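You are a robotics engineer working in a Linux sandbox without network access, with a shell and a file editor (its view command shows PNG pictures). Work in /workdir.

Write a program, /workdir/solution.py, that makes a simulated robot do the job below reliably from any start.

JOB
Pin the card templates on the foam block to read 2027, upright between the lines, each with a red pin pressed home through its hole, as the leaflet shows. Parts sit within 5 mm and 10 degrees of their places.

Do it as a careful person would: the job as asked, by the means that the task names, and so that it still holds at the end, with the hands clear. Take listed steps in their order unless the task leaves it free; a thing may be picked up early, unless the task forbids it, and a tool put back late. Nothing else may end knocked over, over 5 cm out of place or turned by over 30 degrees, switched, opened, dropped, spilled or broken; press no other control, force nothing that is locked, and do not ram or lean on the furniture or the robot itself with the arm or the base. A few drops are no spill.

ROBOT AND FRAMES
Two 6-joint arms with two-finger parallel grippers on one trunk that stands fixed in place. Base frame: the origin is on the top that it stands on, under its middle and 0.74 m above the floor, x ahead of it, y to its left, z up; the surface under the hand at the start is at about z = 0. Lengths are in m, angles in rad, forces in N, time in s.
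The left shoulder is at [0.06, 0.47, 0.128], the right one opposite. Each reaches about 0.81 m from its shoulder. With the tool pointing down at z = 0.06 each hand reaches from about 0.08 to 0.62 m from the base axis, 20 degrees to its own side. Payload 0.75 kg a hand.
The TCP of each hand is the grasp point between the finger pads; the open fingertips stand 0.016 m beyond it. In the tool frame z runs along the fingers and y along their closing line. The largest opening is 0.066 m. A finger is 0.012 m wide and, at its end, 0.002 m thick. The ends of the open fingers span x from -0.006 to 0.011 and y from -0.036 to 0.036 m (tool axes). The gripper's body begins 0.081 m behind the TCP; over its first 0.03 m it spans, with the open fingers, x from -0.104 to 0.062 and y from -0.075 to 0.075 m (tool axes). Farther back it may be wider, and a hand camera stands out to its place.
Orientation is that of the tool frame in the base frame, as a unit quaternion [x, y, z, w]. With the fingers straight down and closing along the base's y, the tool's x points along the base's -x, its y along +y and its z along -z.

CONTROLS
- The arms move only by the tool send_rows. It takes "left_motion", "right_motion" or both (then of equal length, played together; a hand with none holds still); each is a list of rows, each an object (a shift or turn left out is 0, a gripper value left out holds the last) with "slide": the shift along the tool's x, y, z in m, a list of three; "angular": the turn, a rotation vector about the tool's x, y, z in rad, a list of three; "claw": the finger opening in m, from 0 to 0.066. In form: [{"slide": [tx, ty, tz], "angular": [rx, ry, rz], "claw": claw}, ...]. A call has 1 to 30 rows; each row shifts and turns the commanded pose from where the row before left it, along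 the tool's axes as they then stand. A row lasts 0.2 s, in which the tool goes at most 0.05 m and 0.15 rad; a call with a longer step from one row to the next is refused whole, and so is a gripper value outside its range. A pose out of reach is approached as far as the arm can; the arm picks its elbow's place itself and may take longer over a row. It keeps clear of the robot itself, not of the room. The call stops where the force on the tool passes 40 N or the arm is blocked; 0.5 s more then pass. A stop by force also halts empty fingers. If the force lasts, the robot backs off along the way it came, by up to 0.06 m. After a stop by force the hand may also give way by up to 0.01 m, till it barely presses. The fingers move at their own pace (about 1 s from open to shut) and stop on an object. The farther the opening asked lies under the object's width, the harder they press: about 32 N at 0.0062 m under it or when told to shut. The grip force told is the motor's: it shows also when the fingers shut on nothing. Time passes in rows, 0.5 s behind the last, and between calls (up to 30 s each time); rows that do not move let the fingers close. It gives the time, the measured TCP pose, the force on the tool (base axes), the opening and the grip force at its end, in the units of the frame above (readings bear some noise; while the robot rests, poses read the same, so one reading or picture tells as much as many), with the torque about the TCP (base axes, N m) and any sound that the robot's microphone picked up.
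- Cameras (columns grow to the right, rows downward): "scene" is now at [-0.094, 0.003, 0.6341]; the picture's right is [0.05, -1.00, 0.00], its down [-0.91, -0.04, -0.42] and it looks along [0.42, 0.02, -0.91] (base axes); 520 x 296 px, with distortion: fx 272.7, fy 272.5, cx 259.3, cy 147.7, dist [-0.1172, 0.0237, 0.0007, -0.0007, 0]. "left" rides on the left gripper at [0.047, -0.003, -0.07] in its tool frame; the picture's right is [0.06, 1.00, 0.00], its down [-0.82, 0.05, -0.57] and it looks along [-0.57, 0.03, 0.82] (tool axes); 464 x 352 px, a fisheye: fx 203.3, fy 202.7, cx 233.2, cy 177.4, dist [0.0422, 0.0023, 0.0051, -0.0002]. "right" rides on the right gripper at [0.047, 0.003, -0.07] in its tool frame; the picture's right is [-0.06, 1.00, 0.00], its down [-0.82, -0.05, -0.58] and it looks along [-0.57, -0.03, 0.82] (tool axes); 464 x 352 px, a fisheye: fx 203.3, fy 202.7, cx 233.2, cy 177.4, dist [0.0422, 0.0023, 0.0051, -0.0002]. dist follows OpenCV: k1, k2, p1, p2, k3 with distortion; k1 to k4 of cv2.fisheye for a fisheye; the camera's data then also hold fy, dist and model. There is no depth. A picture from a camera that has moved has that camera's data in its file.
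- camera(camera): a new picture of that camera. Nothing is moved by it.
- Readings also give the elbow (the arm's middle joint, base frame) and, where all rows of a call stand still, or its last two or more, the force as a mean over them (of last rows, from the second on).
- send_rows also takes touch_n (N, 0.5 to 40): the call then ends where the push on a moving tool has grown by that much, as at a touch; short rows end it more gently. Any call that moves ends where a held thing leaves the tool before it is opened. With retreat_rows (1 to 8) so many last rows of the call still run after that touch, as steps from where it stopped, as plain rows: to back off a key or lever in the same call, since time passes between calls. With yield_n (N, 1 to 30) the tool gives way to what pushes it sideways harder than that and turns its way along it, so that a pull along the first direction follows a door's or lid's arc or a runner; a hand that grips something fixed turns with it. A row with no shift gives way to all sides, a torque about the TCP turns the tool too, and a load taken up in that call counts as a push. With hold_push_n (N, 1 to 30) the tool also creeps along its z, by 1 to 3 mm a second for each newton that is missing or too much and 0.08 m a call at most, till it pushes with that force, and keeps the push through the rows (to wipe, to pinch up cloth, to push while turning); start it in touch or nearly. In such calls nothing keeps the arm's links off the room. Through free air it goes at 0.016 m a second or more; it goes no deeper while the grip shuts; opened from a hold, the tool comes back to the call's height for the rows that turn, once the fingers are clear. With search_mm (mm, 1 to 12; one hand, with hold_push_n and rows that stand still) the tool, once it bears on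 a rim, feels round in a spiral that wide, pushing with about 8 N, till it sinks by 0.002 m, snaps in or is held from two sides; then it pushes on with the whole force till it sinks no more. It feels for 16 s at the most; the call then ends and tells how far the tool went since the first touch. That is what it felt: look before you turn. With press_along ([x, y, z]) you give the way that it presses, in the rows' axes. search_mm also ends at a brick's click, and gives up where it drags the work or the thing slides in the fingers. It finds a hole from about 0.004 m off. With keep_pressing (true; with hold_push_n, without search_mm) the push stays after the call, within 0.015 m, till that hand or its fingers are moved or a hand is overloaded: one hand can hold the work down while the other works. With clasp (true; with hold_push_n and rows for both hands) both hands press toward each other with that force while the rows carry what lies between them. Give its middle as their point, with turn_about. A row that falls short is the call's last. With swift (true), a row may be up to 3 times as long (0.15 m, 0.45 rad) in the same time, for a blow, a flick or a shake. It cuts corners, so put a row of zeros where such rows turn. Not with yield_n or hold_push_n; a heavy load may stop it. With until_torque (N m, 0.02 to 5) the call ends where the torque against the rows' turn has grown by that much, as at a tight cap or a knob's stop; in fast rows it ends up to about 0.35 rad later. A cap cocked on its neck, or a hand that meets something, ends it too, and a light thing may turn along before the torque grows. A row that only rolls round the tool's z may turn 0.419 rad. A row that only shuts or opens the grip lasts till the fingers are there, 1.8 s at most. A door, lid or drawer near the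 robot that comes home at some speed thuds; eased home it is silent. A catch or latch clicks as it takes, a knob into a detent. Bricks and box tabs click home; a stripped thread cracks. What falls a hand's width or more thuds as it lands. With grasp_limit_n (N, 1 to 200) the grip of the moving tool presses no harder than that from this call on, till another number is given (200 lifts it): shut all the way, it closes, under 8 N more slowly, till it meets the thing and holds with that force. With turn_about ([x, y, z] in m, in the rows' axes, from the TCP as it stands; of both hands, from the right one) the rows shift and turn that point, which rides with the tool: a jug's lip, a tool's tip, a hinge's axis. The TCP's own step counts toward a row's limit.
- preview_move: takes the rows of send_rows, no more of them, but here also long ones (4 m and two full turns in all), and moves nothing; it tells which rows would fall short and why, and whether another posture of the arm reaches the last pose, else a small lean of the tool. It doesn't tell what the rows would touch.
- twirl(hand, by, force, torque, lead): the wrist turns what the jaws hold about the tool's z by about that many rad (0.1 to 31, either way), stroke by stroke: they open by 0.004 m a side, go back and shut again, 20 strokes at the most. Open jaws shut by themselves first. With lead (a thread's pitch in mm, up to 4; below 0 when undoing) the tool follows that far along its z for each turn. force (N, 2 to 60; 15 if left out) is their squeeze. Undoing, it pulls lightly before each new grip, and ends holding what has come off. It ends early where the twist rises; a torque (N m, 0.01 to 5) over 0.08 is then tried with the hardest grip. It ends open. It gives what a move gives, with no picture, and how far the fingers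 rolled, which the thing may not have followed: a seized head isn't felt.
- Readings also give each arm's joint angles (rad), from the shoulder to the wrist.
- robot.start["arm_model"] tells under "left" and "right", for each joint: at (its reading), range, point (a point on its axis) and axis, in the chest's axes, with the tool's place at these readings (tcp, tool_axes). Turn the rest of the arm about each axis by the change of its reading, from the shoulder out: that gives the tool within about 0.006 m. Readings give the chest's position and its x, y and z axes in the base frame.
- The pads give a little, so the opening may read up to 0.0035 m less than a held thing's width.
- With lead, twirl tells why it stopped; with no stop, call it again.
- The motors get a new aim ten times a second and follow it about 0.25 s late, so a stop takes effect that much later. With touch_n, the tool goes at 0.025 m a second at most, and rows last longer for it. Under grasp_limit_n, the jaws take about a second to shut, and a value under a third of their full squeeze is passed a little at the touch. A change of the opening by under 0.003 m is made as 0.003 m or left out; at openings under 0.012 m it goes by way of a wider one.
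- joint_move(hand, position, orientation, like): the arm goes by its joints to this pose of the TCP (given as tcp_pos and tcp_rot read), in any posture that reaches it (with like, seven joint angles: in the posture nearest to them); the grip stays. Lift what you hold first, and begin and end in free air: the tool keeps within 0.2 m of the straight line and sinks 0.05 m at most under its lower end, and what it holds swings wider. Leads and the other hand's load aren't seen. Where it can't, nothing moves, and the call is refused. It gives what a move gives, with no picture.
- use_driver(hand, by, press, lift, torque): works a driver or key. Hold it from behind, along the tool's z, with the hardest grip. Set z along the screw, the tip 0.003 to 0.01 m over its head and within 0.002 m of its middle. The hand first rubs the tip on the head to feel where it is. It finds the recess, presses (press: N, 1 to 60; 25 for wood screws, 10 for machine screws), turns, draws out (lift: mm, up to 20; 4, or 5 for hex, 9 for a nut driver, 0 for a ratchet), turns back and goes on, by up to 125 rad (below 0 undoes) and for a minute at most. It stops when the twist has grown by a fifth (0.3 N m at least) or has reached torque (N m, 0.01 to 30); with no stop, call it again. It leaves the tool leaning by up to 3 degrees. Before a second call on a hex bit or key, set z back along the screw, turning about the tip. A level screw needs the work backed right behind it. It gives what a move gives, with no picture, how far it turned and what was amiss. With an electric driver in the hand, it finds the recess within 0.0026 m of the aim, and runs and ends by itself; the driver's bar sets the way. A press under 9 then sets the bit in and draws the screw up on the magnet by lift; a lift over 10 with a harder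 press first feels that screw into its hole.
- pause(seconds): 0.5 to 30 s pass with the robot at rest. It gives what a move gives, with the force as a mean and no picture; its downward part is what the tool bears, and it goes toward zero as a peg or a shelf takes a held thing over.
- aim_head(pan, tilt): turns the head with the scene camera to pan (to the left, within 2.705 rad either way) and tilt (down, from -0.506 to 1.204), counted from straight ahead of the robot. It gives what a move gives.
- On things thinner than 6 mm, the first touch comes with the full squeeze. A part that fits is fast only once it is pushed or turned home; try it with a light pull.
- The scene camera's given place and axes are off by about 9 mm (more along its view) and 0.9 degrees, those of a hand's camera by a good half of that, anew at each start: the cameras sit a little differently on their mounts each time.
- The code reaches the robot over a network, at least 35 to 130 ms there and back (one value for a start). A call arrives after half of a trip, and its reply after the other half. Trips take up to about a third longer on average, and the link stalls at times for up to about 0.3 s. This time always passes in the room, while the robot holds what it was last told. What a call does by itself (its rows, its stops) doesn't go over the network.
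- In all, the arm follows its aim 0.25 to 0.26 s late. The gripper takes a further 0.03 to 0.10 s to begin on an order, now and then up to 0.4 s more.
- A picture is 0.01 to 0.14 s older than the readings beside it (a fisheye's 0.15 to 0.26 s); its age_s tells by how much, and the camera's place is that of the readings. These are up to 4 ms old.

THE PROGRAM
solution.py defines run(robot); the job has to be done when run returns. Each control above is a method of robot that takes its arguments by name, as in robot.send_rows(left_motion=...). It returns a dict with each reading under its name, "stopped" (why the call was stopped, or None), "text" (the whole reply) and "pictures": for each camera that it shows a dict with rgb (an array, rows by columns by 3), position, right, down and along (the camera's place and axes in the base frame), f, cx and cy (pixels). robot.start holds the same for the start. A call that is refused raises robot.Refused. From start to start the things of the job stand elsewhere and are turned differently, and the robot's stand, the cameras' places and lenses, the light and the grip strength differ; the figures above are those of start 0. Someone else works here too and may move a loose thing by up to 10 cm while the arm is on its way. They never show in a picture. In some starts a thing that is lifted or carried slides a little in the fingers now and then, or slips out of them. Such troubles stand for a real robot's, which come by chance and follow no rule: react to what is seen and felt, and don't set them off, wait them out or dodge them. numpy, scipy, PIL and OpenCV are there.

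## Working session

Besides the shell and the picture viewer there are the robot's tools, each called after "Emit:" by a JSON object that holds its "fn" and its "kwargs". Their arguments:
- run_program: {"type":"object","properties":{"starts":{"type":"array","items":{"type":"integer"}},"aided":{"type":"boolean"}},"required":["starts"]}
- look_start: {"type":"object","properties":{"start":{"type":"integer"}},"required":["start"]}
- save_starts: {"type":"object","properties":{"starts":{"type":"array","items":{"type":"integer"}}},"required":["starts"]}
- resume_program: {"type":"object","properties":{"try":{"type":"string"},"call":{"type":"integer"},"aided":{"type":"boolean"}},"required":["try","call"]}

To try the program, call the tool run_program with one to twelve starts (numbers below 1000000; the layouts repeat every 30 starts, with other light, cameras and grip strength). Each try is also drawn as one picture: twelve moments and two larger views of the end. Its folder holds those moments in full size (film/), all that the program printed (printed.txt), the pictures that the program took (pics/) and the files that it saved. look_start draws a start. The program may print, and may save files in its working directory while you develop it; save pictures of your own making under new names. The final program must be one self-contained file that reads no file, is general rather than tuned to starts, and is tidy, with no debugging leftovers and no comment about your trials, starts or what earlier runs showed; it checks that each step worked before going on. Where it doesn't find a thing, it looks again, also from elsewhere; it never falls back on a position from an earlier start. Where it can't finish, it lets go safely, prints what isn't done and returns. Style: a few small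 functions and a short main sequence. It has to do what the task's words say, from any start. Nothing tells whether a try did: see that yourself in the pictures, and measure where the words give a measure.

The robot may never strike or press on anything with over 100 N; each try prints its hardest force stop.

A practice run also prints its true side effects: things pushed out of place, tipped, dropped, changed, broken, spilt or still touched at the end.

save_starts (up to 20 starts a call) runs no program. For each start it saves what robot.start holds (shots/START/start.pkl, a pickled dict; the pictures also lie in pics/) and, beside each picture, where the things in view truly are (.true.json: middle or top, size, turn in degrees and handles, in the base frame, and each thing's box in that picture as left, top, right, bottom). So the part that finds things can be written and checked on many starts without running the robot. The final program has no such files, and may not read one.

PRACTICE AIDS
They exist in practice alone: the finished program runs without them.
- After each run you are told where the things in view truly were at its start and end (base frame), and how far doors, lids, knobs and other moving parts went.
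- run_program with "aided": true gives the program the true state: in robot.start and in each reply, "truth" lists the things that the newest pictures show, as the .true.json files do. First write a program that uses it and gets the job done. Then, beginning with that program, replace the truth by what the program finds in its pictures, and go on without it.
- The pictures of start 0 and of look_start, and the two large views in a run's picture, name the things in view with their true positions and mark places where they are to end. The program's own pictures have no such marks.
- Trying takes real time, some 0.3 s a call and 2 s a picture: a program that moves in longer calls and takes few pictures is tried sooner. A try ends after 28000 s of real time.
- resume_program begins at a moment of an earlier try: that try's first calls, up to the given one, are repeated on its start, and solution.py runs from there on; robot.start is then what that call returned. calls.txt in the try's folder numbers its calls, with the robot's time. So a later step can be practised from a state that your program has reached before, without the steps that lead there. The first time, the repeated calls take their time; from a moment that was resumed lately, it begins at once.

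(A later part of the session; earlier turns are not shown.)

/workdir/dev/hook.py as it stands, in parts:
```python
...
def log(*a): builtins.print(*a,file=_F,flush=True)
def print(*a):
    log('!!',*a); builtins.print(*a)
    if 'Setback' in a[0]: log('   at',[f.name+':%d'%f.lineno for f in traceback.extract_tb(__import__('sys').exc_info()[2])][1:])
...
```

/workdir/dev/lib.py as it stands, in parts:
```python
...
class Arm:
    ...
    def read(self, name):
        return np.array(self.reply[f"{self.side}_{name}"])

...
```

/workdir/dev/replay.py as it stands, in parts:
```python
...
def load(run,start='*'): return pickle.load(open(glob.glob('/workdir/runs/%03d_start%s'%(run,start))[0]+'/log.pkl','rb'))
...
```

```bash
cd /workdir; cat dev/mont.py; python3 - <<'E'
import cv2, numpy as np
a=cv2.imread('runs/027_start31/v091.jpg'); b=cv2.imread('runs/027_start32/v111.jpg'); c=cv2.imread('runs/027_start32/v110.jpg'); d=cv2.imread('runs/027_start32/v115.jpg')
cv2.imwrite('v/m.png',np.vstack([np.hstack([a,c]),np.hstack([b,d])]))
E
```

```text
import sys,cv2,numpy as np
def mont(files,out,cols=3,s=1.0,crop=None):
    ims=[]
    for f in files:
        im=cv2.imread(f) if isinstance(f,str) else f
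        if crop: im=im[crop[1]:crop[3],crop[0]:crop[2]]
        im=cv2.resize(im,None,fx=s,fy=s,interpolation=cv2.INTER_CUBIC)
        if isinstance(f,str): cv2.putText(im,f.split('/')[-1][:-4],(3,14),0,0.5,(0,255,255),1)
        ims.append(im)
    H=max(i.shape[0] for i in ims);W=max(i.shape[1] for i in ims)
    rows=(len(ims)+cols-1)//cols
    o=np.zeros((rows*H,cols*W,3),np.uint8)
    for k,i in enumerate(ims): o[k//cols*H:k//cols*H+i.shape[0],k%cols*W:k%cols*W+i.shape[1]]=i
    cv2.imwrite(out,o)
if __name__=='__main__':
    a=sys.argv
    crop=None
    if a[4].startswith('c'): crop=[int(x) for x in a[4][1:].split(',')]; del a[4]
    mont(a[4:],a[1],int(a[2]),float(a[3]),crop)
```

View /workdir/v/m.png

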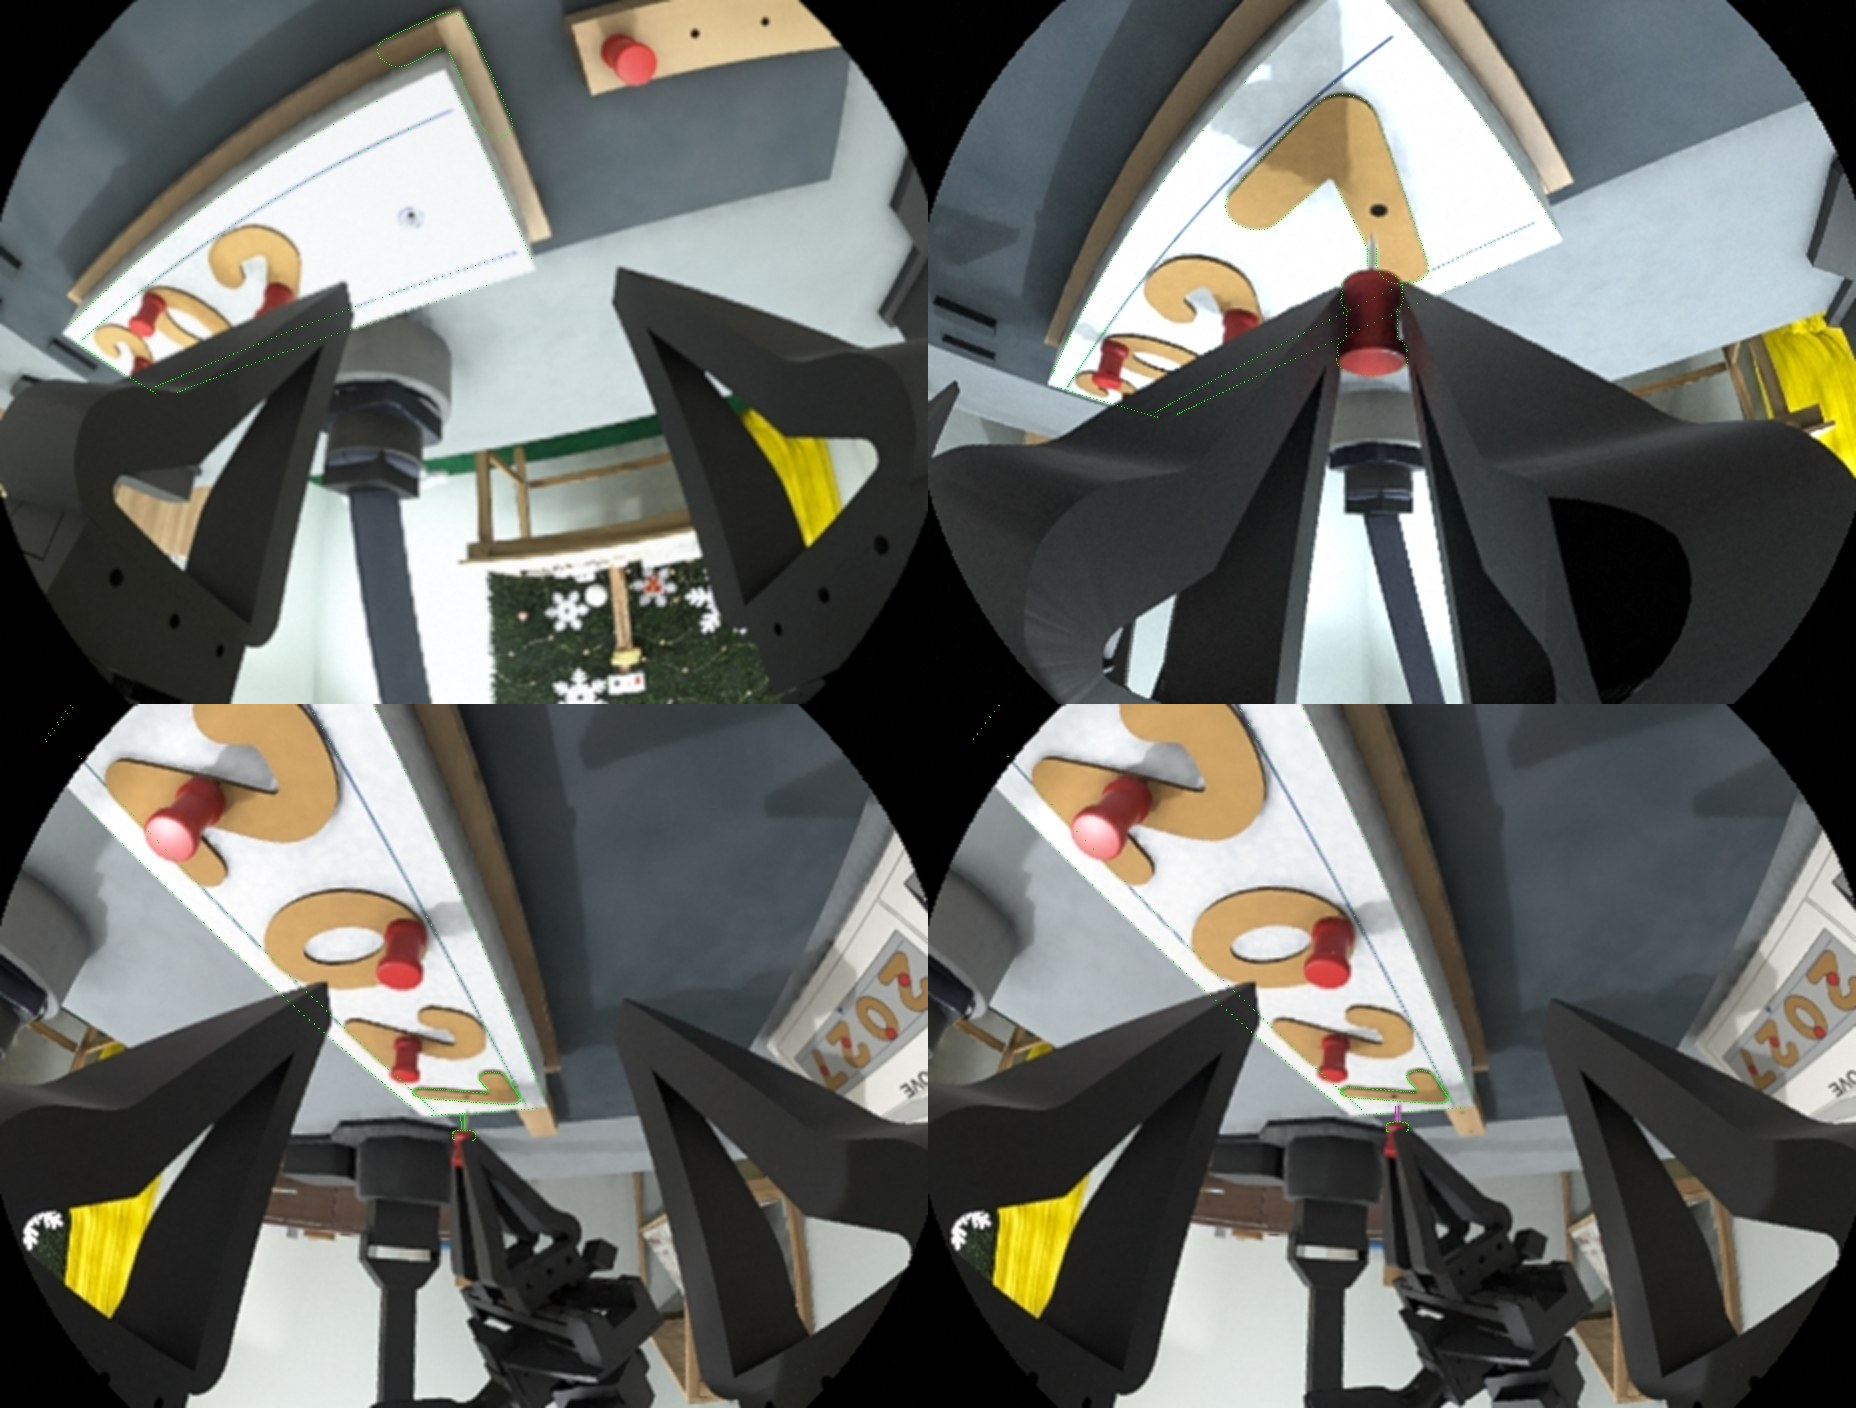

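```bash
cd /workdir; python3 - <<'E'
import glob,re,numpy as np,collections
rows=[];cards=[]
for f in sorted(glob.glob('runs/02[4-7]_*/log.txt')):
    L=open(f).read().split('\n')
    for i,l in enumerate(L):
        m=re.match(r'\s+v(\d+) ([lr]) Needle m=([\d.]+) (NONE )?\((.*)\|(.*)\) cam',l)
        if m:
            p=re.match(r'\s+v(\d+) ([lr]) Pin m=([\d.]+) (NONE )?\((.*)\|(.*)\) cam',L[i-1])
            if p:
                a=np.array(m.group(5).split(),float); b=np.array(p.group(5).split(),float)
                rows.append((m.group(2),float(m.group(3)),m.group(4) is None,np.linalg.norm((a-b)[:2])))
        m=re.match(r'\s+v(\d+) ([lr]) ([207]) m=([\d.]+) (NONE )?\((.*)\|(.*)\) cam \[0\. 0\. 0\.\]',l)
        if m and any('found card' in x for x in L[i+1:i+3]) :
            e=np.array(m.group(7).split(),float); cards.append((float(m.group(4)),np.hypot(*e[:2]),f,m.group(1),m.group(5)))
for side in 'lr':
    print(side)
    for lo in np.arange(0,1.01,0.1):
        d=[r[3] for r in rows if r[0]==side and lo-1e-9<=r[1]<lo+0.1-1e-9]
        if d: print('%.1f'%lo,len(d),'mean %.2f max %.2f'%(np.mean(d),np.max(d)))
for c in sorted(cards)[:25]: print(c)
print(len(cards))
print([ (c[0],round(c[1])) for c in cards if c[1]>6])
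E
```

```text
l
0.0 7 mean 0.00 max 0.00
0.1 8 mean 0.00 max 0.00
0.2 16 mean 0.00 max 0.00
0.3 5 mean 0.78 max 1.36
0.4 7 mean 0.65 max 1.49
0.5 17 mean 0.60 max 1.58
0.6 11 mean 0.42 max 0.86
0.7 9 mean 0.42 max 0.86
0.8 28 mean 0.40 max 1.02
0.9 37 mean 0.49 max 1.72
1.0 197 mean 0.33 max 1.86
r
0.0 6 mean 0.00 max 0.00
0.1 2 mean 0.00 max 0.00
0.2 2 mean 0.00 max 0.00
0.3 3 mean 1.15 max 1.94
0.4 3 mean 0.27 max 0.36
0.5 18 mean 0.34 max 0.71
0.6 22 mean 0.51 max 1.75
0.7 40 mean 0.37 max 0.89
0.8 54 mean 0.44 max 1.20
0.9 83 mean 0.44 max 1.44
1.0 109 mean 0.38 max 0.92
(0.76, np.float64(3.6345563690772495), 'runs/026_start28/log.txt', '88', None)
(0.79, np.float64(4.648655719667784), 'runs/026_start15/log.txt', '62', None)
(0.81, np.float64(62.529672956125395), 'runs/027_start31/log.txt', '91', None)
(0.82, np.float64(7.158910531638177), 'runs/026_start28/log.txt', '79', None)
(0.85, np.float64(1.140175425099138), 'runs/025_start17/log.txt', '107', None)
(0.87, np.float64(23.926972228010797), 'runs/026_start15/log.txt', '53', None)
(0.91, np.float64(0.31622776601683794), 'runs/027_start32/log.txt', '129', None)
(0.92, np.float64(1.044030650891055), 'runs/024_start9/log.txt', '36', None)
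(0.93, np.float64(1.5132745950421556), 'runs/026_start23/log.txt', '56', None)
(0.94, np.float64(0.1414213562373095), 'runs/025_start19/log.txt', '141', None)
(0.94, np.float64(16.4730082255792), 'runs/025_start18/log.txt', '147', None)
(0.95, np.float64(1.3152946437965907), 'runs/026_start27/log.txt', '16', None)
(0.96, np.float64(1.044030650891055), 'runs/025_start17/log.txt', '162', None)
(0.98, np.float64(1.1), 'runs/025_start15/log.txt', '51', None)
(0.98, np.float64(1.2041594578792294), 'runs/026_start23/log.txt', '35', None)
(0.99, np.float64(0.223606797749979), 'runs/024_start11/log.txt', '60', None)
(0.99, np.float64(0.3605551275463989), 'runs/027_start29/log.txt', '64', None)
(0.99, np.float64(0.8602325267042626), 'runs/027_start31/log.txt', '64', None)
(0.99, np.float64(1.019803902718557), 'runs/025_start15/log.txt', '142', None)
(0.99, np.float64(1.2), 'runs/025_start15/log.txt', '60', None)
(0.99, np.float64(1.2041594578792294), 'runs/025_start15/log.txt', '24', None)
(0.99, np.float64(1.3038404810405297), 'runs/025_start15/log.txt', '151', None)
(0.99, np.float64(2.08806130178211), 'runs/026_start16/log.txt', '101', None)
(0.99, np.float64(2.692582403567252), 'runs/025_start18/log.txt', '37', None)
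(0.99, np.float64(2.785677655436824), 'runs/027_start36/log.txt', '10', None)
206
[(1.0, 16), (1.0, 19), (0.94, 16), (1.0, 10), (0.99, 16), (1.0, 16), (0.87, 24), (1.0, 17), (1.0, 17), (1.0, 13), (1.0, 13), (0.99, 13), (0.82, 7), (0.81, 63)]
```

```bash
cd /workdir; grep -l "left the tool" runs/0*/log.txt 2>/dev/null | tr '\n' ' '; echo; for f in $(grep -l "left the tool" runs/01[5-9]*/log.txt runs/02[0-47]*/log.txt 2>/dev/null); do echo "== $f"; grep -v "^    v" $f | grep -B3 -A6 "^  #.*left the tool" | cut -c1-170 | grep -v "^   at\|Setback"; done | head -150; cat dev/inject.py
```

```text
runs/022_start10/log.txt runs/024_start11/log.txt runs/026_start24/log.txt runs/026_start28/log.txt runs/027_start31/log.txt 
== runs/022_start10/log.txt
  grip 13.100000000000001 8.7
  inhand shift (0.7 -1.1 0.4 | -3.2 1.2 0.6) 13.100000000000001
  rise 3.114915280616316
  #245 stopped in row 5 (left hand): the held thing left the tool; the commanded pose is now the measured one
  v92 7 m=0.03 NONE (238.1 -200.0 60.9 | 0.6 0.1 0.6) cam [0. 0. 0.] [0. 0. 0.]
 FAILED Trouble('card lost')
  #247 stopped in row 1 (left hand): the held thing left the tool; the commanded pose is now the measured one
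     true two [ 231 -133   54] -89 0; nought [230 -69  54] -92 0; two [232  -6  54] -89 0; seven [ 236 -193   54] -93 0; pin [ 224 -132   56] -102 0; pin [252 -69  56] -1
     true two [ 231 -133   54] -89 0; nought [230 -69  54] -92 0; two [232  -6  54] -89 0; seven [ 236 -193   54] -93 0; pin [ 224 -132   56] -102 0; pin [252 -69  56] -1
cpu 5 views 93
== runs/024_start11/log.txt
  miss [ 0.6 -0.4  2.2] F [ 0.7 -0.4 11.6]
  grip 13.6 9.1
  set_down left 7 (100.0 0.0 -42.0 | 0.0 0.0 0.0) call 373
  #376 stopped in row 8 (left hand): the held thing left the tool; the commanded pose is now the measured one
SLOT 3 call 386 t 590
  found card (128.2 146.2 -42.1 | -0.0 0.0 -2.0)
     true two [132  44  54] -89 0; nought [131 -21  54] -88 0; two [130 -82  54] -90 0; seven [257  97  12] -92 0; block [131 -51  32] -90 0
  pick left 7 w 14 h-28 l0 call 392
== runs/027_start31/log.txt
  miss [0.5 0.5 2.9] F [3.4 0.9 8.9]
  grip 13.5 8.2
  place tilt 0 h-26 l19 call 330
  #331 stopped in row 3 (right hand): the held thing left the tool; the commanded pose is now the measured one
SLOT 3 call 342 t 513
  found card (106.6 5.7 -42.0 | 0.0 0.0 -9.6)
     true two [131  94  54] -90 0; nought [130  30  54] -88 0; two [130 -33  54] -89 0; seven [236   6  12] -99 0; block [131  -1  32] -90 0
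  pick right 7 w 14 h-36 l20 call 348

# ---- injected drops
import random
RND=random.Random(os.urandom(8)); BUDGET=dict(card=2,pin=2); INJ=[None]
_spy=Spy.__getattr__
def spy(s,name):
    f=_spy(s,name)
    def call(**k):
        if name=='send_rows' and INJ[0]:
            side,n,claw=INJ[0]; INJ[0]=None; rows=k[side+'_motion']; rows[min(n,len(rows)-1)]['claw']=claw
        return f(**k)
    return call
Spy.__getattr__=spy
_drive=Arm.drive
def drive(s,way,speed,claw=None,still=2,bend=lambda j:j):
    kind='card' if isinstance(s.load,Card) else 'pin'
    if s.load and speed>=20 and BUDGET[kind] and RND.random()<(0.4 if speed==35 else 0.08):
        BUDGET[kind]-=1; part=RND.uniform(0.15,1)
        span=twist_between(s.forward(s.joints)[0],s.forward(s.joints+way*part)[0])
        count=int(max(np.linalg.norm(span[3:]),320*np.linalg.norm(way*part))/speed)+1
        INJ[0]=(s.side,max(count-2,0),min(s.width+12,66)/1000)
        _drive(s,way*part,speed,None,2,bend)
        log('INJECT',kind,'at',placed(inverse(BENCH[0].foam),tip_of(s.pose)),'call',SPY[0].n); s.width=min(s.width+6,60); s.release(); raise Trouble('injected drop')
    _drive(s,way,speed,claw,still,bend)
Arm.drive=drive
```

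```bash
cd /workdir; for f in runs/02[2-7]*/log.txt; do grep -v "^    v" $f | awk -v f=$f '/pick/{p=$2" "$3" w"$5" "$6" "$7} /miss/{m=$0} /inhand/{print substr(f,6,11), p, $0}' ; done | cut -c1-150; echo; for f in runs/02[4-7]*/log.txt; do grep -v "^    v" $f | awk -v f=$f '/pick/{p=$2" "$3" w"$5" "$6" "$7; c=$3} /miss/{if(c=="7")print substr(f,6,11), p, $0}' ; done
```

```text
022_start10    inhand shift (1.0 -0.5 0.6 | 0.1 0.1 0.1) 43.0
022_start10    inhand shift (0.4 -1.3 1.6 | -1.3 -1.2 2.7) 57.4
022_start10    inhand shift (0.5 1.0 1.5 | -1.4 -0.4 0.5) 57.9
022_start10    inhand shift (0.7 -1.1 0.4 | -3.2 1.2 0.6) 13.100000000000001
022_start12    inhand shift (0.6 -0.3 0.3 | 0.3 0.1 -0.3) 43.0
022_start12    inhand shift (1.3 -0.2 1.3 | -0.4 -0.2 0.1) 44.3
022_start12    inhand shift (-0.1 0.0 -0.0 | -1.1 0.5 -1.1) 44.3
022_start12    inhand shift (0.5 -0.0 0.9 | 0.4 0.4 0.3) 43.0
022_start12    inhand shift (2.6 -1.8 0.9 | -1.1 -0.1 0.8) 13.0
022_start12    inhand shift (1.3 1.6 1.2 | 1.7 -2.3 1.8) 13.0
022_start12    inhand shift (0.7 0.8 0.6 | 0.2 -0.3 0.4) 13.0
022_start12    inhand shift (-1.7 -1.4 -1.1 | -1.6 1.6 -2.2) 13.0
022_start12    inhand shift (-0.2 -0.8 -0.6 | -0.5 0.7 -0.8) 13.0
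022_start13    inhand shift (1.1 0.2 0.5 | 0.4 -0.2 0.1) 42.9
022_start13    inhand shift (-0.5 1.7 -0.5 | -0.2 -0.3 -7.8) 42.2
022_start13    inhand shift (-0.5 0.0 -0.5 | -1.0 0.7 -1.4) 44.4
022_start13    inhand shift (0.6 0.6 0.7 | 0.0 0.2 0.2) 42.9
022_start13    inhand shift (-0.1 0.9 -0.4 | -0.0 -0.7 -3.6) 42.5
022_start13    inhand shift (-0.5 1.1 0.0 | -0.3 -0.2 -4.7) 42.2
022_start13    inhand shift (3.2 -1.3 0.5 | -0.9 0.6 0.7) 12.9
022_start14    inhand shift (0.1 -1.0 0.4 | 0.1 0.1 -1.0) 43.0
022_start14    inhand shift (1.6 -0.4 1.2 | 0.4 0.4 0.1) 43.0
022_start14    inhand shift (1.7 1.2 0.2 | -2.7 1.1 -0.5) 13.299999999999999
022_start14    inhand shift (-0.2 -0.5 -0.7 | 0.2 -0.3 -0.8) 13.299999999999999
022_start5/    inhand shift (1.6 -0.1 0.9 | -0.2 -0.3 0.4) 42.9
022_start5/    inhand shift (0.5 -0.2 0.5 | 0.6 0.4 0.1) 44.5
022_start5/    inhand shift (2.1 0.2 0.9 | 0.0 -0.1 0.2) 43.2
022_start5/    inhand shift (0.5 0.2 0.6 | -2.2 1.2 0.6) 13.299999999999999
022_start5/    inhand shift (-0.2 -0.7 -0.8 | 0.1 -0.3 -0.6) 13.299999999999999
022_start6/    inhand shift (0.8 0.5 0.3 | 0.7 0.1 0.7) 44.4
022_start6/    inhand shift (0.8 -0.0 0.7 | 0.1 -0.3 -0.4) 43.0
022_start6/    inhand shift (-0.5 0.4 0.4 | -1.8 0.0 -0.6) 13.4
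022_start7/    inhand shift (1.0 -0.2 0.7 | 0.2 -0.1 0.0) 43.0
022_start7/    inhand shift (0.2 -0.0 0.9 | 0.3 0.7 0.5) 44.4
022_start7/    inhand shift (1.6 -0.7 1.3 | -0.5 0.2 -0.2) 43.0
022_start7/    inhand shift (0.5 -0.4 -0.3 | -1.4 -0.1 -1.1) 13.299999999999999
022_start7/    inhand shift (0.5 0.5 -1.8 | -2.0 -7.4 0.3) 12.9
022_start7/    inhand shift (-0.6 -0.4 -1.2 | 2.2 1.8 -0.5) 12.9
022_start8/    inhand shift (0.9 0.4 0.8 | 1.0 -0.2 1.0) 42.9
022_start8/    inhand shift (-0.5 -0.0 -0.6 | -0.4 0.6 0.0) 42.9
022_start8/    inhand shift (1.1 -0.2 1.0 | 0.2 0.3 0.2) 44.5
022_start8/    inhand shift (-0.2 -0.0 -0.7 | 0.0 0.3 -0.1) 42.9
022_start8/    inhand shift (0.9 0.7 1.4 | -3.0 1.2 0.8) 13.100000000000001
022_start8/    inhand shift (-0.2 -0.7 -0.8 | 0.4 -0.3 -0.9) 13.100000000000001
022_start9/    inhand shift (1.0 -0.3 1.4 | 0.6 -0.0 -0.1) 43.2
022_start9/    inhand shift (0.7 0.5 0.4 | -0.2 0.7 0.0) 44.4
022_start9/    inhand shift (1.2 0.2 0.5 | 0.2 -0.0 -0.9) 42.9
022_start9/    inhand shift (0.1 -0.0 1.1 | -2.5 3.8 0.3) 13.2
022_start9/    inhand shift (-0.1 -0.6 -0.5 | 0.2 -0.1 -0.6) 13.2
023_start11 left 2 w44 h0 l20   inhand shift (1.1 0.6 1.0 | 0.1 0.4 -0.0) 43.0
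023_start11 left 0 w14 h-26 l19   inhand shift (1.8 -0.2 0.1 | -0.3 1.2 0.6) 13.1
023_start30 left 2 w44 h0 l20   inhand shift (1.4 -0.1 0.8 | 0.3 0.7 0.4) 42.9
023_start30 left 0 w14 h-26 l20   inhand shift (1.1 1.0 -0.3 | 0.2 0.8 -3.5) 12.8
023_start30 left 2 w44 h0 l20   inhand shift (1.0 0.0 1.1 | 0.5 -0.5 -0.5) 42.9
024_start10 left 2 w44 h0 l20   inhand shift (0.1 -0.4 3.0 | 0.2 0.5 -1.0) 43.0
024_start10 left 7 w14 h90 l33   inhand shift (-0.3 -0.5 0.4 | -3.1 0.4 -0.6) 13.4
024_start11 right 7 w14 h-25 l19   inhand shift (0.9 1.3 -0.3 | 0.5 0.5 -0.4) 13.3
024_start6/ left 2 w44 h0 l20   inhand shift (0.1 0.9 0.1 | 0.2 -0.7 -4.7) 42.8
024_start6/ left 2 w44 h0 l20   inhand shift (-1.0 0.1 -1.3 | -0.5 0.7 0.2) 43.0
024_start6/ left 7 w14 h89 l19   inhand shift (0.1 0.0 -2.5 | 3.9 -0.4 0.8) 13.3
024_start9/ left 2 w44 h0 l20   inhand shift (2.4 -0.3 1.0 | 0.2 -0.5 -0.2) 43.2
024_start9/ left 2 w44 h0 l20   inhand shift (-1.2 0.0 -1.2 | -0.6 0.9 -0.0) 43.2
024_start9/ left 7 w46 h0 l20   inhand shift (2.4 -0.8 1.4 | 1.3 0.2 -1.3) 45.3
025_start16 left 2 w14 h130 l21   inhand shift (-1.2 -0.3 1.2 | -7.3 -2.7 0.7) 13.6
025_start16 left 2 w14 h8 l34   inhand shift (0.3 0.8 1.6 | -1.0 -0.4 -0.3) 13.3
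025_start17 left 0 w44.8 h0 l20   inhand shift (0.8 1.2 0.7 | 0.4 0.5 0.3) 44.5
025_start18 left 0 w44.8 h0 l19   inhand shift (0.8 -0.8 1.5 | -1.3 0.5 -0.4) 44.5
025_start18 left 2 w44 h0 l19   inhand shift (-1.0 1.2 -1.0 | -0.8 0.4 -6.4) 42.5
025_start18 left 7 w14 h91 l9   inhand shift (-0.4 -2.2 3.0 | -6.2 2.4 -0.1) 13.3
025_start18 left 7 w14 h91 l9   inhand shift (0.7 1.0 1.4 | 1.1 -3.4 1.9) 13.3
025_start18 left 7 w14 h91 l9   inhand shift (-1.0 -1.0 -1.1 | -1.3 2.8 -1.6) 13.3
025_start18 left LyingPin w12 h-136 l20   inhand shift (-0.7 0.6 1.3 | -0.1 0.1 1.3) 10.9
025_start19 left 2 w44 h0 l20   inhand shift (1.5 0.1 1.0 | 0.2 0.1 0.2) 43.0
025_start19 left 2 w14 h-47 l27   inhand shift (2.2 -1.1 -0.3 | 0.4 -1.5 1.2) 13.3
025_start19 left 0 w14 h-26 l20   inhand shift (-0.1 1.9 -0.7 | 0.9 1.8 -3.0) 12.9
025_start19 left 0 w14 h-25 l19   inhand shift (0.1 1.3 -1.0 | 0.1 1.6 -1.6) 12.9
025_start19 left 7 w14 h90 l19   inhand shift (0.2 -0.1 0.0 | -2.6 0.2 -0.1) 13.3
025_start20 left 7 w14 h89 l34   inhand shift (-1.6 -0.9 0.7 | -2.5 0.7 0.6) 13.5
025_start20 left 7 w14 h89 l34   inhand shift (-0.0 -0.1 0.4 | -2.9 -2.2 -1.1) 13.5
025_start20 left 7 w14 h89 l34   inhand shift (-0.0 0.6 -1.3 | 6.2 1.5 0.8) 13.5
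025_start21 left 2 w44 h0 l20   inhand shift (0.2 1.6 0.3 | 0.1 -0.7 -7.3) 42.5
025_start21 right 7 w14 h90 l19   inhand shift (0.5 1.1 1.1 | 1.0 -2.0 2.0) 13.3
025_start21 right LyingPin w12 h-54 l19   inhand shift (-0.3 -0.3 -0.1 | 0.0 0.0 2.8) 10.9
025_start22 left 2 w44 h0 l20   inhand shift (1.1 0.3 1.6 | 0.3 0.4 -0.5) 43.0
025_start22 left 2 w14 h88 l10   inhand shift (0.8 0.1 4.3 | -0.6 -0.1 0.8) 13.4
025_start22 left 2 w44 h0 l20   inhand shift (1.3 -0.3 1.0 | 0.0 -0.1 0.5) 43.1
025_start22 left 7 w14 h89 l20   inhand shift (-0.6 0.3 -0.2 | -3.2 0.3 -0.6) 13.4
026_start15 left 2 w44 h0 l20   inhand shift (0.6 0.2 1.4 | 0.3 0.6 -0.5) 43.0
026_start15 left 0 w14 h33 l20   inhand shift (-0.7 -2.0 0.0 | 1.7 1.4 2.4) 14.1
026_start15 left 2 w44 h0 l20   inhand shift (2.1 -0.6 1.8 | 0.2 -0.4 0.2) 43.0
026_start15 right LyingPin w12 h-4 l20   inhand shift (-0.6 4.0 -0.2 | -0.7 -1.3 -0.9) 11.0
026_start16 left 2 w44 h0 l20   inhand shift (1.1 0.3 1.2 | 0.1 0.2 0.3) 43.0
026_start16 left 2 w44 h0 l20   inhand shift (-0.4 0.8 -0.3 | -0.1 -0.7 -4.3) 42.7
026_start19 left 2 w14 h88 l10   inhand shift (-0.1 -1.0 1.4 | 0.3 -0.1 0.8) 13.3
026_start19 left 0 w14 h-26 l20   inhand shift (1.3 1.4 -0.5 | -0.2 1.3 -1.0) 13.1
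026_start24 left 2 w44 h0 l20   inhand shift (1.3 0.9 0.7 | 0.3 -0.1 1.5) 43.0
026_start24 left 2 w14 h-60 l7   inhand shift (1.1 0.3 1.4 | -0.3 1.5 0.5) 15.2
026_start24 left 7 w46 h0 l20   inhand shift (1.2 -0.2 1.5 | 1.3 0.6 -0.5) 45.2
026_start24 left 7 w46 h0 l20   inhand shift (0.5 0.1 -0.7 | -1.2 -2.7 0.9) 45.2
026_start26 left 2 w44 h0 l20   inhand shift (1.1 -0.2 1.4 | 0.2 0.1 -1.1) 42.9
026_start28 left 2 w44 h0 l20   inhand shift (1.7 -0.1 0.8 | 0.3 0.4 -0.0) 43.2
026_start28 left 0 w44.8 h0 l19   inhand shift (-0.0 0.0 -0.4 | -1.0 0.1 7.3) 43.9
027_start15 left 0 w44.8 h0 l19   inhand shift (1.6 0.3 1.2 | -0.1 0.2 -0.3) 44.5
027_start24 left 7 w46 h0 l20   inhand shift (2.1 -0.1 1.4 | 1.4 0.2 -0.9) 45.2
027_start29 left 2 w44 h-1 l20   inhand shift (0.7 -0.0 1.7 | -0.5 0.7 -0.1) 42.9
027_start29 left 0 w44.8 h0 l19   inhand shift (-0.4 -0.0 -0.8 | 0.4 0.3 -5.8) 44.2
027_start29 left 2 w44 h-1 l20   inhand shift (-1.1 -0.1 -1.0 | -0.2 1.2 0.1) 42.9
027_start31 left 2 w44 h0 l20   inhand shift (-0.2 1.2 -0.4 | -0.1 -0.5 -5.7) 42.6
027_start31 left 2 w44 h0 l20   inhand shift (1.4 -0.1 1.1 | -0.0 -0.1 0.2) 43.2
027_start32 left 2 w44 h0 l20   inhand shift (0.8 -0.3 2.6 | 0.2 0.3 0.0) 42.8
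027_start32 left 0 w58 h90 l19   inhand shift (-0.4 -0.7 -0.3 | -1.2 -1.0 3.0) 57.6
027_start32 left 7 w14 h90 l33   inhand shift (0.5 -0.2 -0.7 | 0.9 0.9 -3.9) 13.4
027_start33 left 2 w44 h0 l20   inhand shift (1.0 0.2 1.3 | 0.4 0.1 -0.7) 43.1
027_start33 left 0 w44.8 h0 l19   inhand shift (0.2 0.1 -0.1 | -1.1 0.2 6.3) 43.7
027_start33 left 2 w44 h0 l20   inhand shift (-0.3 1.2 -0.5 | 0.0 -0.2 -5.2) 42.8
027_start33 left 7 w14 h89 l19   inhand shift (0.1 -1.2 -0.4 | -2.6 0.7 0.2) 13.3
027_start34 left 7 w14 h90 l33   inhand shift (-0.2 -1.3 0.8 | -1.6 1.1 -0.6) 13.5
027_start35 left 7 w14 h89 l19   inhand shift (-0.4 -1.0 -1.2 | 0.2 0.7 -1.3) 13.3
027_start37 left 2 w44 h0 l20   inhand shift (1.1 0.1 1.1 | 0.1 -0.2 0.8) 42.9
027_start37 left 2 w44 h0 l20   inhand shift (1.5 0.3 1.0 | 0.4 -0.5 0.5) 42.9
027_start37 left 7 w14 h89 l26   inhand shift (-0.0 -1.1 1.0 | -2.5 0.7 1.0) 13.7
027_start37 left 7 w14 h89 l26   inhand shift (-0.6 -1.5 -1.6 | -0.2 1.0 -2.7) 13.7
027_start38 left 2 w44 h0 l20   inhand shift (-0.5 0.2 2.0 | 0.0 0.4 0.6) 43.2
027_start38 left 2 w14 h89 l19   inhand shift (0.4 0.1 0.2 | -0.9 0.8 3.2) 13.8
027_start38 left 7 w14 h89 l19   inhand shift (0.2 -0.7 -0.1 | -2.5 0.8 0.2) 13.5
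027_start39 left 7 w46 h0 l19   inhand shift (2.0 -0.3 0.7 | 0.6 0.1 -0.1) 45.4

024_start10 left 7 w14 h90 l33   miss [-0.1 -0.5  0.7] F [ 0.4 -0.4  2.3]
024_start11 left 7 w14 h-26 l0   miss [ 0.6 -0.4  2.2] F [ 0.7 -0.4 11.6]
024_start11 left 7 w14 h-28 l0   miss [-0.2 -0.6  2.2] F [ 0.3 -0.3  7.7]
024_start11 right 7 w14 h-25 l19   miss [0.6 1.5 2.4] F [1.  2.1 8. ]
024_start6/ left 7 w14 h89 l19   miss [-0.1 -0.   1. ] F [1.1 2.4 7.5]
024_start9/ left 7 w46 h0 l20   miss [ 0.5 -0.8 -0.1] F [ 1.2 -0.2  2.6]
025_start17 left 7 w14 h89 l26   miss [-0.4  0.4  0.2] F [0.8 0.6 1.8]
025_start18 left 7 w46 h0 l19   miss [ 0.9  0.1 -0.2] F [ 1.1 -0.3  1.8]
025_start18 left 7 w14 h91 l9   miss [-0.2  0.1 -1.3] F [ 1.  -0.4  2.1]
025_start18 right 7 w14 h-29 l20   miss [-0.2 -0.2  3.2] F [-1.5  0.9  3.4]
025_start19 left 7 w14 h90 l19   miss [0.2 0.7 1. ] F [-0.2  1.   5.2]
025_start19 right 7 w14 h-25 l20   miss [-0.1  0.4  2.5] F [0.5 0.4 2.5]
025_start20 left 7 w14 h89 l34   miss [-1.5  0.5  0.9] F [0.9 0.3 3.1]
025_start21 left 7 w14 h89 l20   miss [1.  0.2 1.1] F [-0.7  4.1 11.9]
025_start21 right 7 w14 h90 l19   miss [-0.6  0.5  3.2] F [0.4 1.  2.8]
025_start22 left 7 w14 h89 l20   miss [-0.4 -0.1  0.9] F [1.6 0.1 6.3]
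025_start22 right 7 w14 h90 l19   miss [-0.6 -0.1  2.8] F [0.2 1.6 2.6]
026_start15 left 7 w14 h90 l19   miss [-1. -0.  1.] F [ 0.5 -1.3  2.1]
026_start19 left 7 w14 h90 l19   miss [ 0.7 -0.4  1.4] F [-0.5  1.7  7.8]
026_start19 right 7 w14 h-27 l27   miss [-0.9  1.   2.9] F [ 5.7 12.5  1. ]
026_start24 left 7 w46 h0 l20   miss [ 0.5 -0.2  1.2] F [ 0.7 -0.4  2.2]
027_start15 left 7 w14 h89 l19   miss [-0.2  0.2  0.8] F [-1.  -0.2  6.5]
027_start24 left 7 w46 h0 l20   miss [ 0.  -0.  -0.7] F [ 1.  -0.8  3. ]
027_start29 left 7 w14 h89 l19   miss [ 0.  -0.8  2.1] F [-0.5 -0.4  7.2]
027_start31 left 7 w14 h89 l19   miss [ 0.7 -1.4  1.8] F [-0.7  1.  11.4]
027_start31 right 7 w14 h-27 l20   miss [0.5 0.5 2.9] F [3.4 0.9 8.9]
027_start31 right 7 w14 h-36 l20   miss [0.4 0.4 2.8] F [-0.4 -2.9  5.9]
027_start32 left 7 w14 h90 l33   miss [0.1 0.  0.1] F [ 0.6 -0.6  3.3]
027_start33 left 7 w14 h89 l19   miss [-0.1 -0.4  0.6] F [ 0.  -0.5  7.4]
027_start33 right 7 w14 h-24 l20   miss [-0.2  0.7  2.6] F [0.3 0.7 3.4]
027_start34 left 7 w14 h90 l33   miss [-0.3  0.2  0. ] F [ 0.2 -1.3  2.1]
027_start35 left 7 w14 h89 l19   miss [ 0.1 -0.8  1.4] F [-0.3  1.1  7.8]
027_start36 left 7 w14 h89 l19   miss [-0.5 -0.5  1.3] F [0.4 0.5 5.3]
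027_start37 left 7 w14 h89 l26   miss [-0.1  0.2  0.9] F [ 0.2 -0.7  2.2]
027_start38 left 7 w14 h89 l19   miss [0.1 0.4 0.9] F [ 1.  -0.4  4.8]
027_start38 right 7 w14 h89 l9   miss [-0.8  0.4  2.2] F [-0.7  0.7  5.9]
027_start39 left 7 w46 h0 l19   miss [-0.2  0.  -0.5] F [-0.1  0.1  1.3]
```

```bash
cd /workdir; python3 - <<'E'
import json,glob
f=sorted(glob.glob('shots/31/pics/*scene*.true.json'))[0]
print(json.dumps(json.load(open(f)))[:3500])
E
ls runs/027_start31 | grep -v "^v" ; cat runs/027_start31/printed.txt | head -20
```

```text
{"time_s": 0.0, "things": [{"name": "punched card two", "centre": [0.245, 0.182, 0.019], "size": [0.046, 0.059, 0.002], "yaw": -90.0, "tilt": 0, "foot_top_z": [0.018, 0.02], "box": [187, 108, 202, 125]}, {"name": "punched card nought", "centre": [0.141, 0.182, 0.019], "size": [0.045, 0.058, 0.002], "yaw": -90.0, "tilt": 0, "foot_top_z": [0.018, 0.02], "box": [184, 138, 199, 157]}, {"name": "punched card two", "centre": [0.141, 0.258, 0.019], "size": [0.046, 0.059, 0.002], "yaw": -90.0, "tilt": 0, "foot_top_z": [0.018, 0.02], "box": [159, 138, 175, 157]}, {"name": "punched card seven", "centre": [0.245, 0.258, 0.019], "size": [0.046, 0.058, 0.002], "yaw": -90.0, "tilt": 0, "foot_top_z": [0.018, 0.02], "box": [165, 109, 179, 125]}, {"name": "red push pin", "centre": [0.153, -0.186, 0.029], "size": [0.013, 0.013, 0.032], "yaw": -90.0, "tilt": 0, "foot_top_z": [0.013, 0.046]}, {"name": "red push pin", "centre": [0.153, -0.214, 0.029], "size": [0.013, 0.013, 0.032], "yaw": -90.0, "tilt": 0, "foot_top_z": [0.013, 0.046], "box": [321, 137, 327, 143]}, {"name": "red push pin", "centre": [0.153, -0.242, 0.029], "size": [0.013, 0.013, 0.032], "yaw": -90.0, "tilt": 0, "foot_top_z": [0.013, 0.046], "box": [331, 136, 336, 143]}, {"name": "red push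 pin", "centre": [0.153, -0.27, 0.029], "size": [0.013, 0.013, 0.032], "yaw": -90.0, "tilt": 0, "foot_top_z": [0.013, 0.046], "box": [339, 136, 345, 143]}, {"name": "template leaflet", "centre": [0.465, 0.002, 0.133], "size": [0.42, 0.193, 0.265], "yaw": -93.0, "tilt": 0, "foot_top_z": [0.0, 0.265], "box": [179, -14, 327, 90]}, {"name": "template work board", "centre": [0.193, 0.0, 0.014], "size": [0.6, 0.27, 0.028], "yaw": -90.0, "tilt": 0, "foot_top_z": [0.0, 0.028], "box": [151, 96, 353, 177]}, {"name": "ruled foam block", "centre": [0.131, 0.0, 0.032], "size": [0.264, 0.084, 0.042], "yaw": -90.0, "tilt": 0, "foot_top_z": [0.011, 0.053], "box": [204, 132, 300, 164]}]}
calls.txt
film
film.png
log.pkl
log.txt
pics
printed.txt
sends.pkl
solution.py
Setback at digit 4: no hand can get to the 7.
Setback at digit 4: stopped in row 3 (right hand): the held thing left the tool; the commanded pose is now the measured one.
All four digits are pinned.
```

View /workdir/start0/pics/000_scene.png

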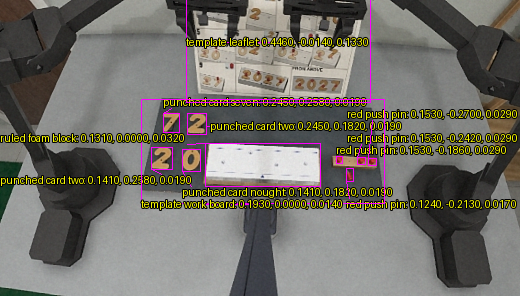

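```bash
cd /workdir; python3 - <<'E'
import cv2,glob,numpy as np
fs=sorted(glob.glob('runs/027_start36/pics/*scene*.png'))[:1]+sorted(glob.glob('runs/027_start24/pics/*scene*.png'))[1:2]
print(sorted(glob.glob('runs/027_start36/pics/*scene*.png'))[:3])
ims=[cv2.resize(cv2.imread(f)[0:130,160:360],None,fx=4.5,fy=4.5,interpolation=cv2.INTER_CUBIC) for f in sorted(glob.glob('runs/027_start36/pics/*scene*.png'))[1:3]]
cv2.imwrite('v/m.png',np.hstack(ims))
E
ls v | head -50
```

```text
['runs/027_start36/pics/000_scene.png', 'runs/027_start36/pics/008_scene.png', 'runs/027_start36/pics/025_scene.png']
a.png
b.png
grips.png
m.png
```

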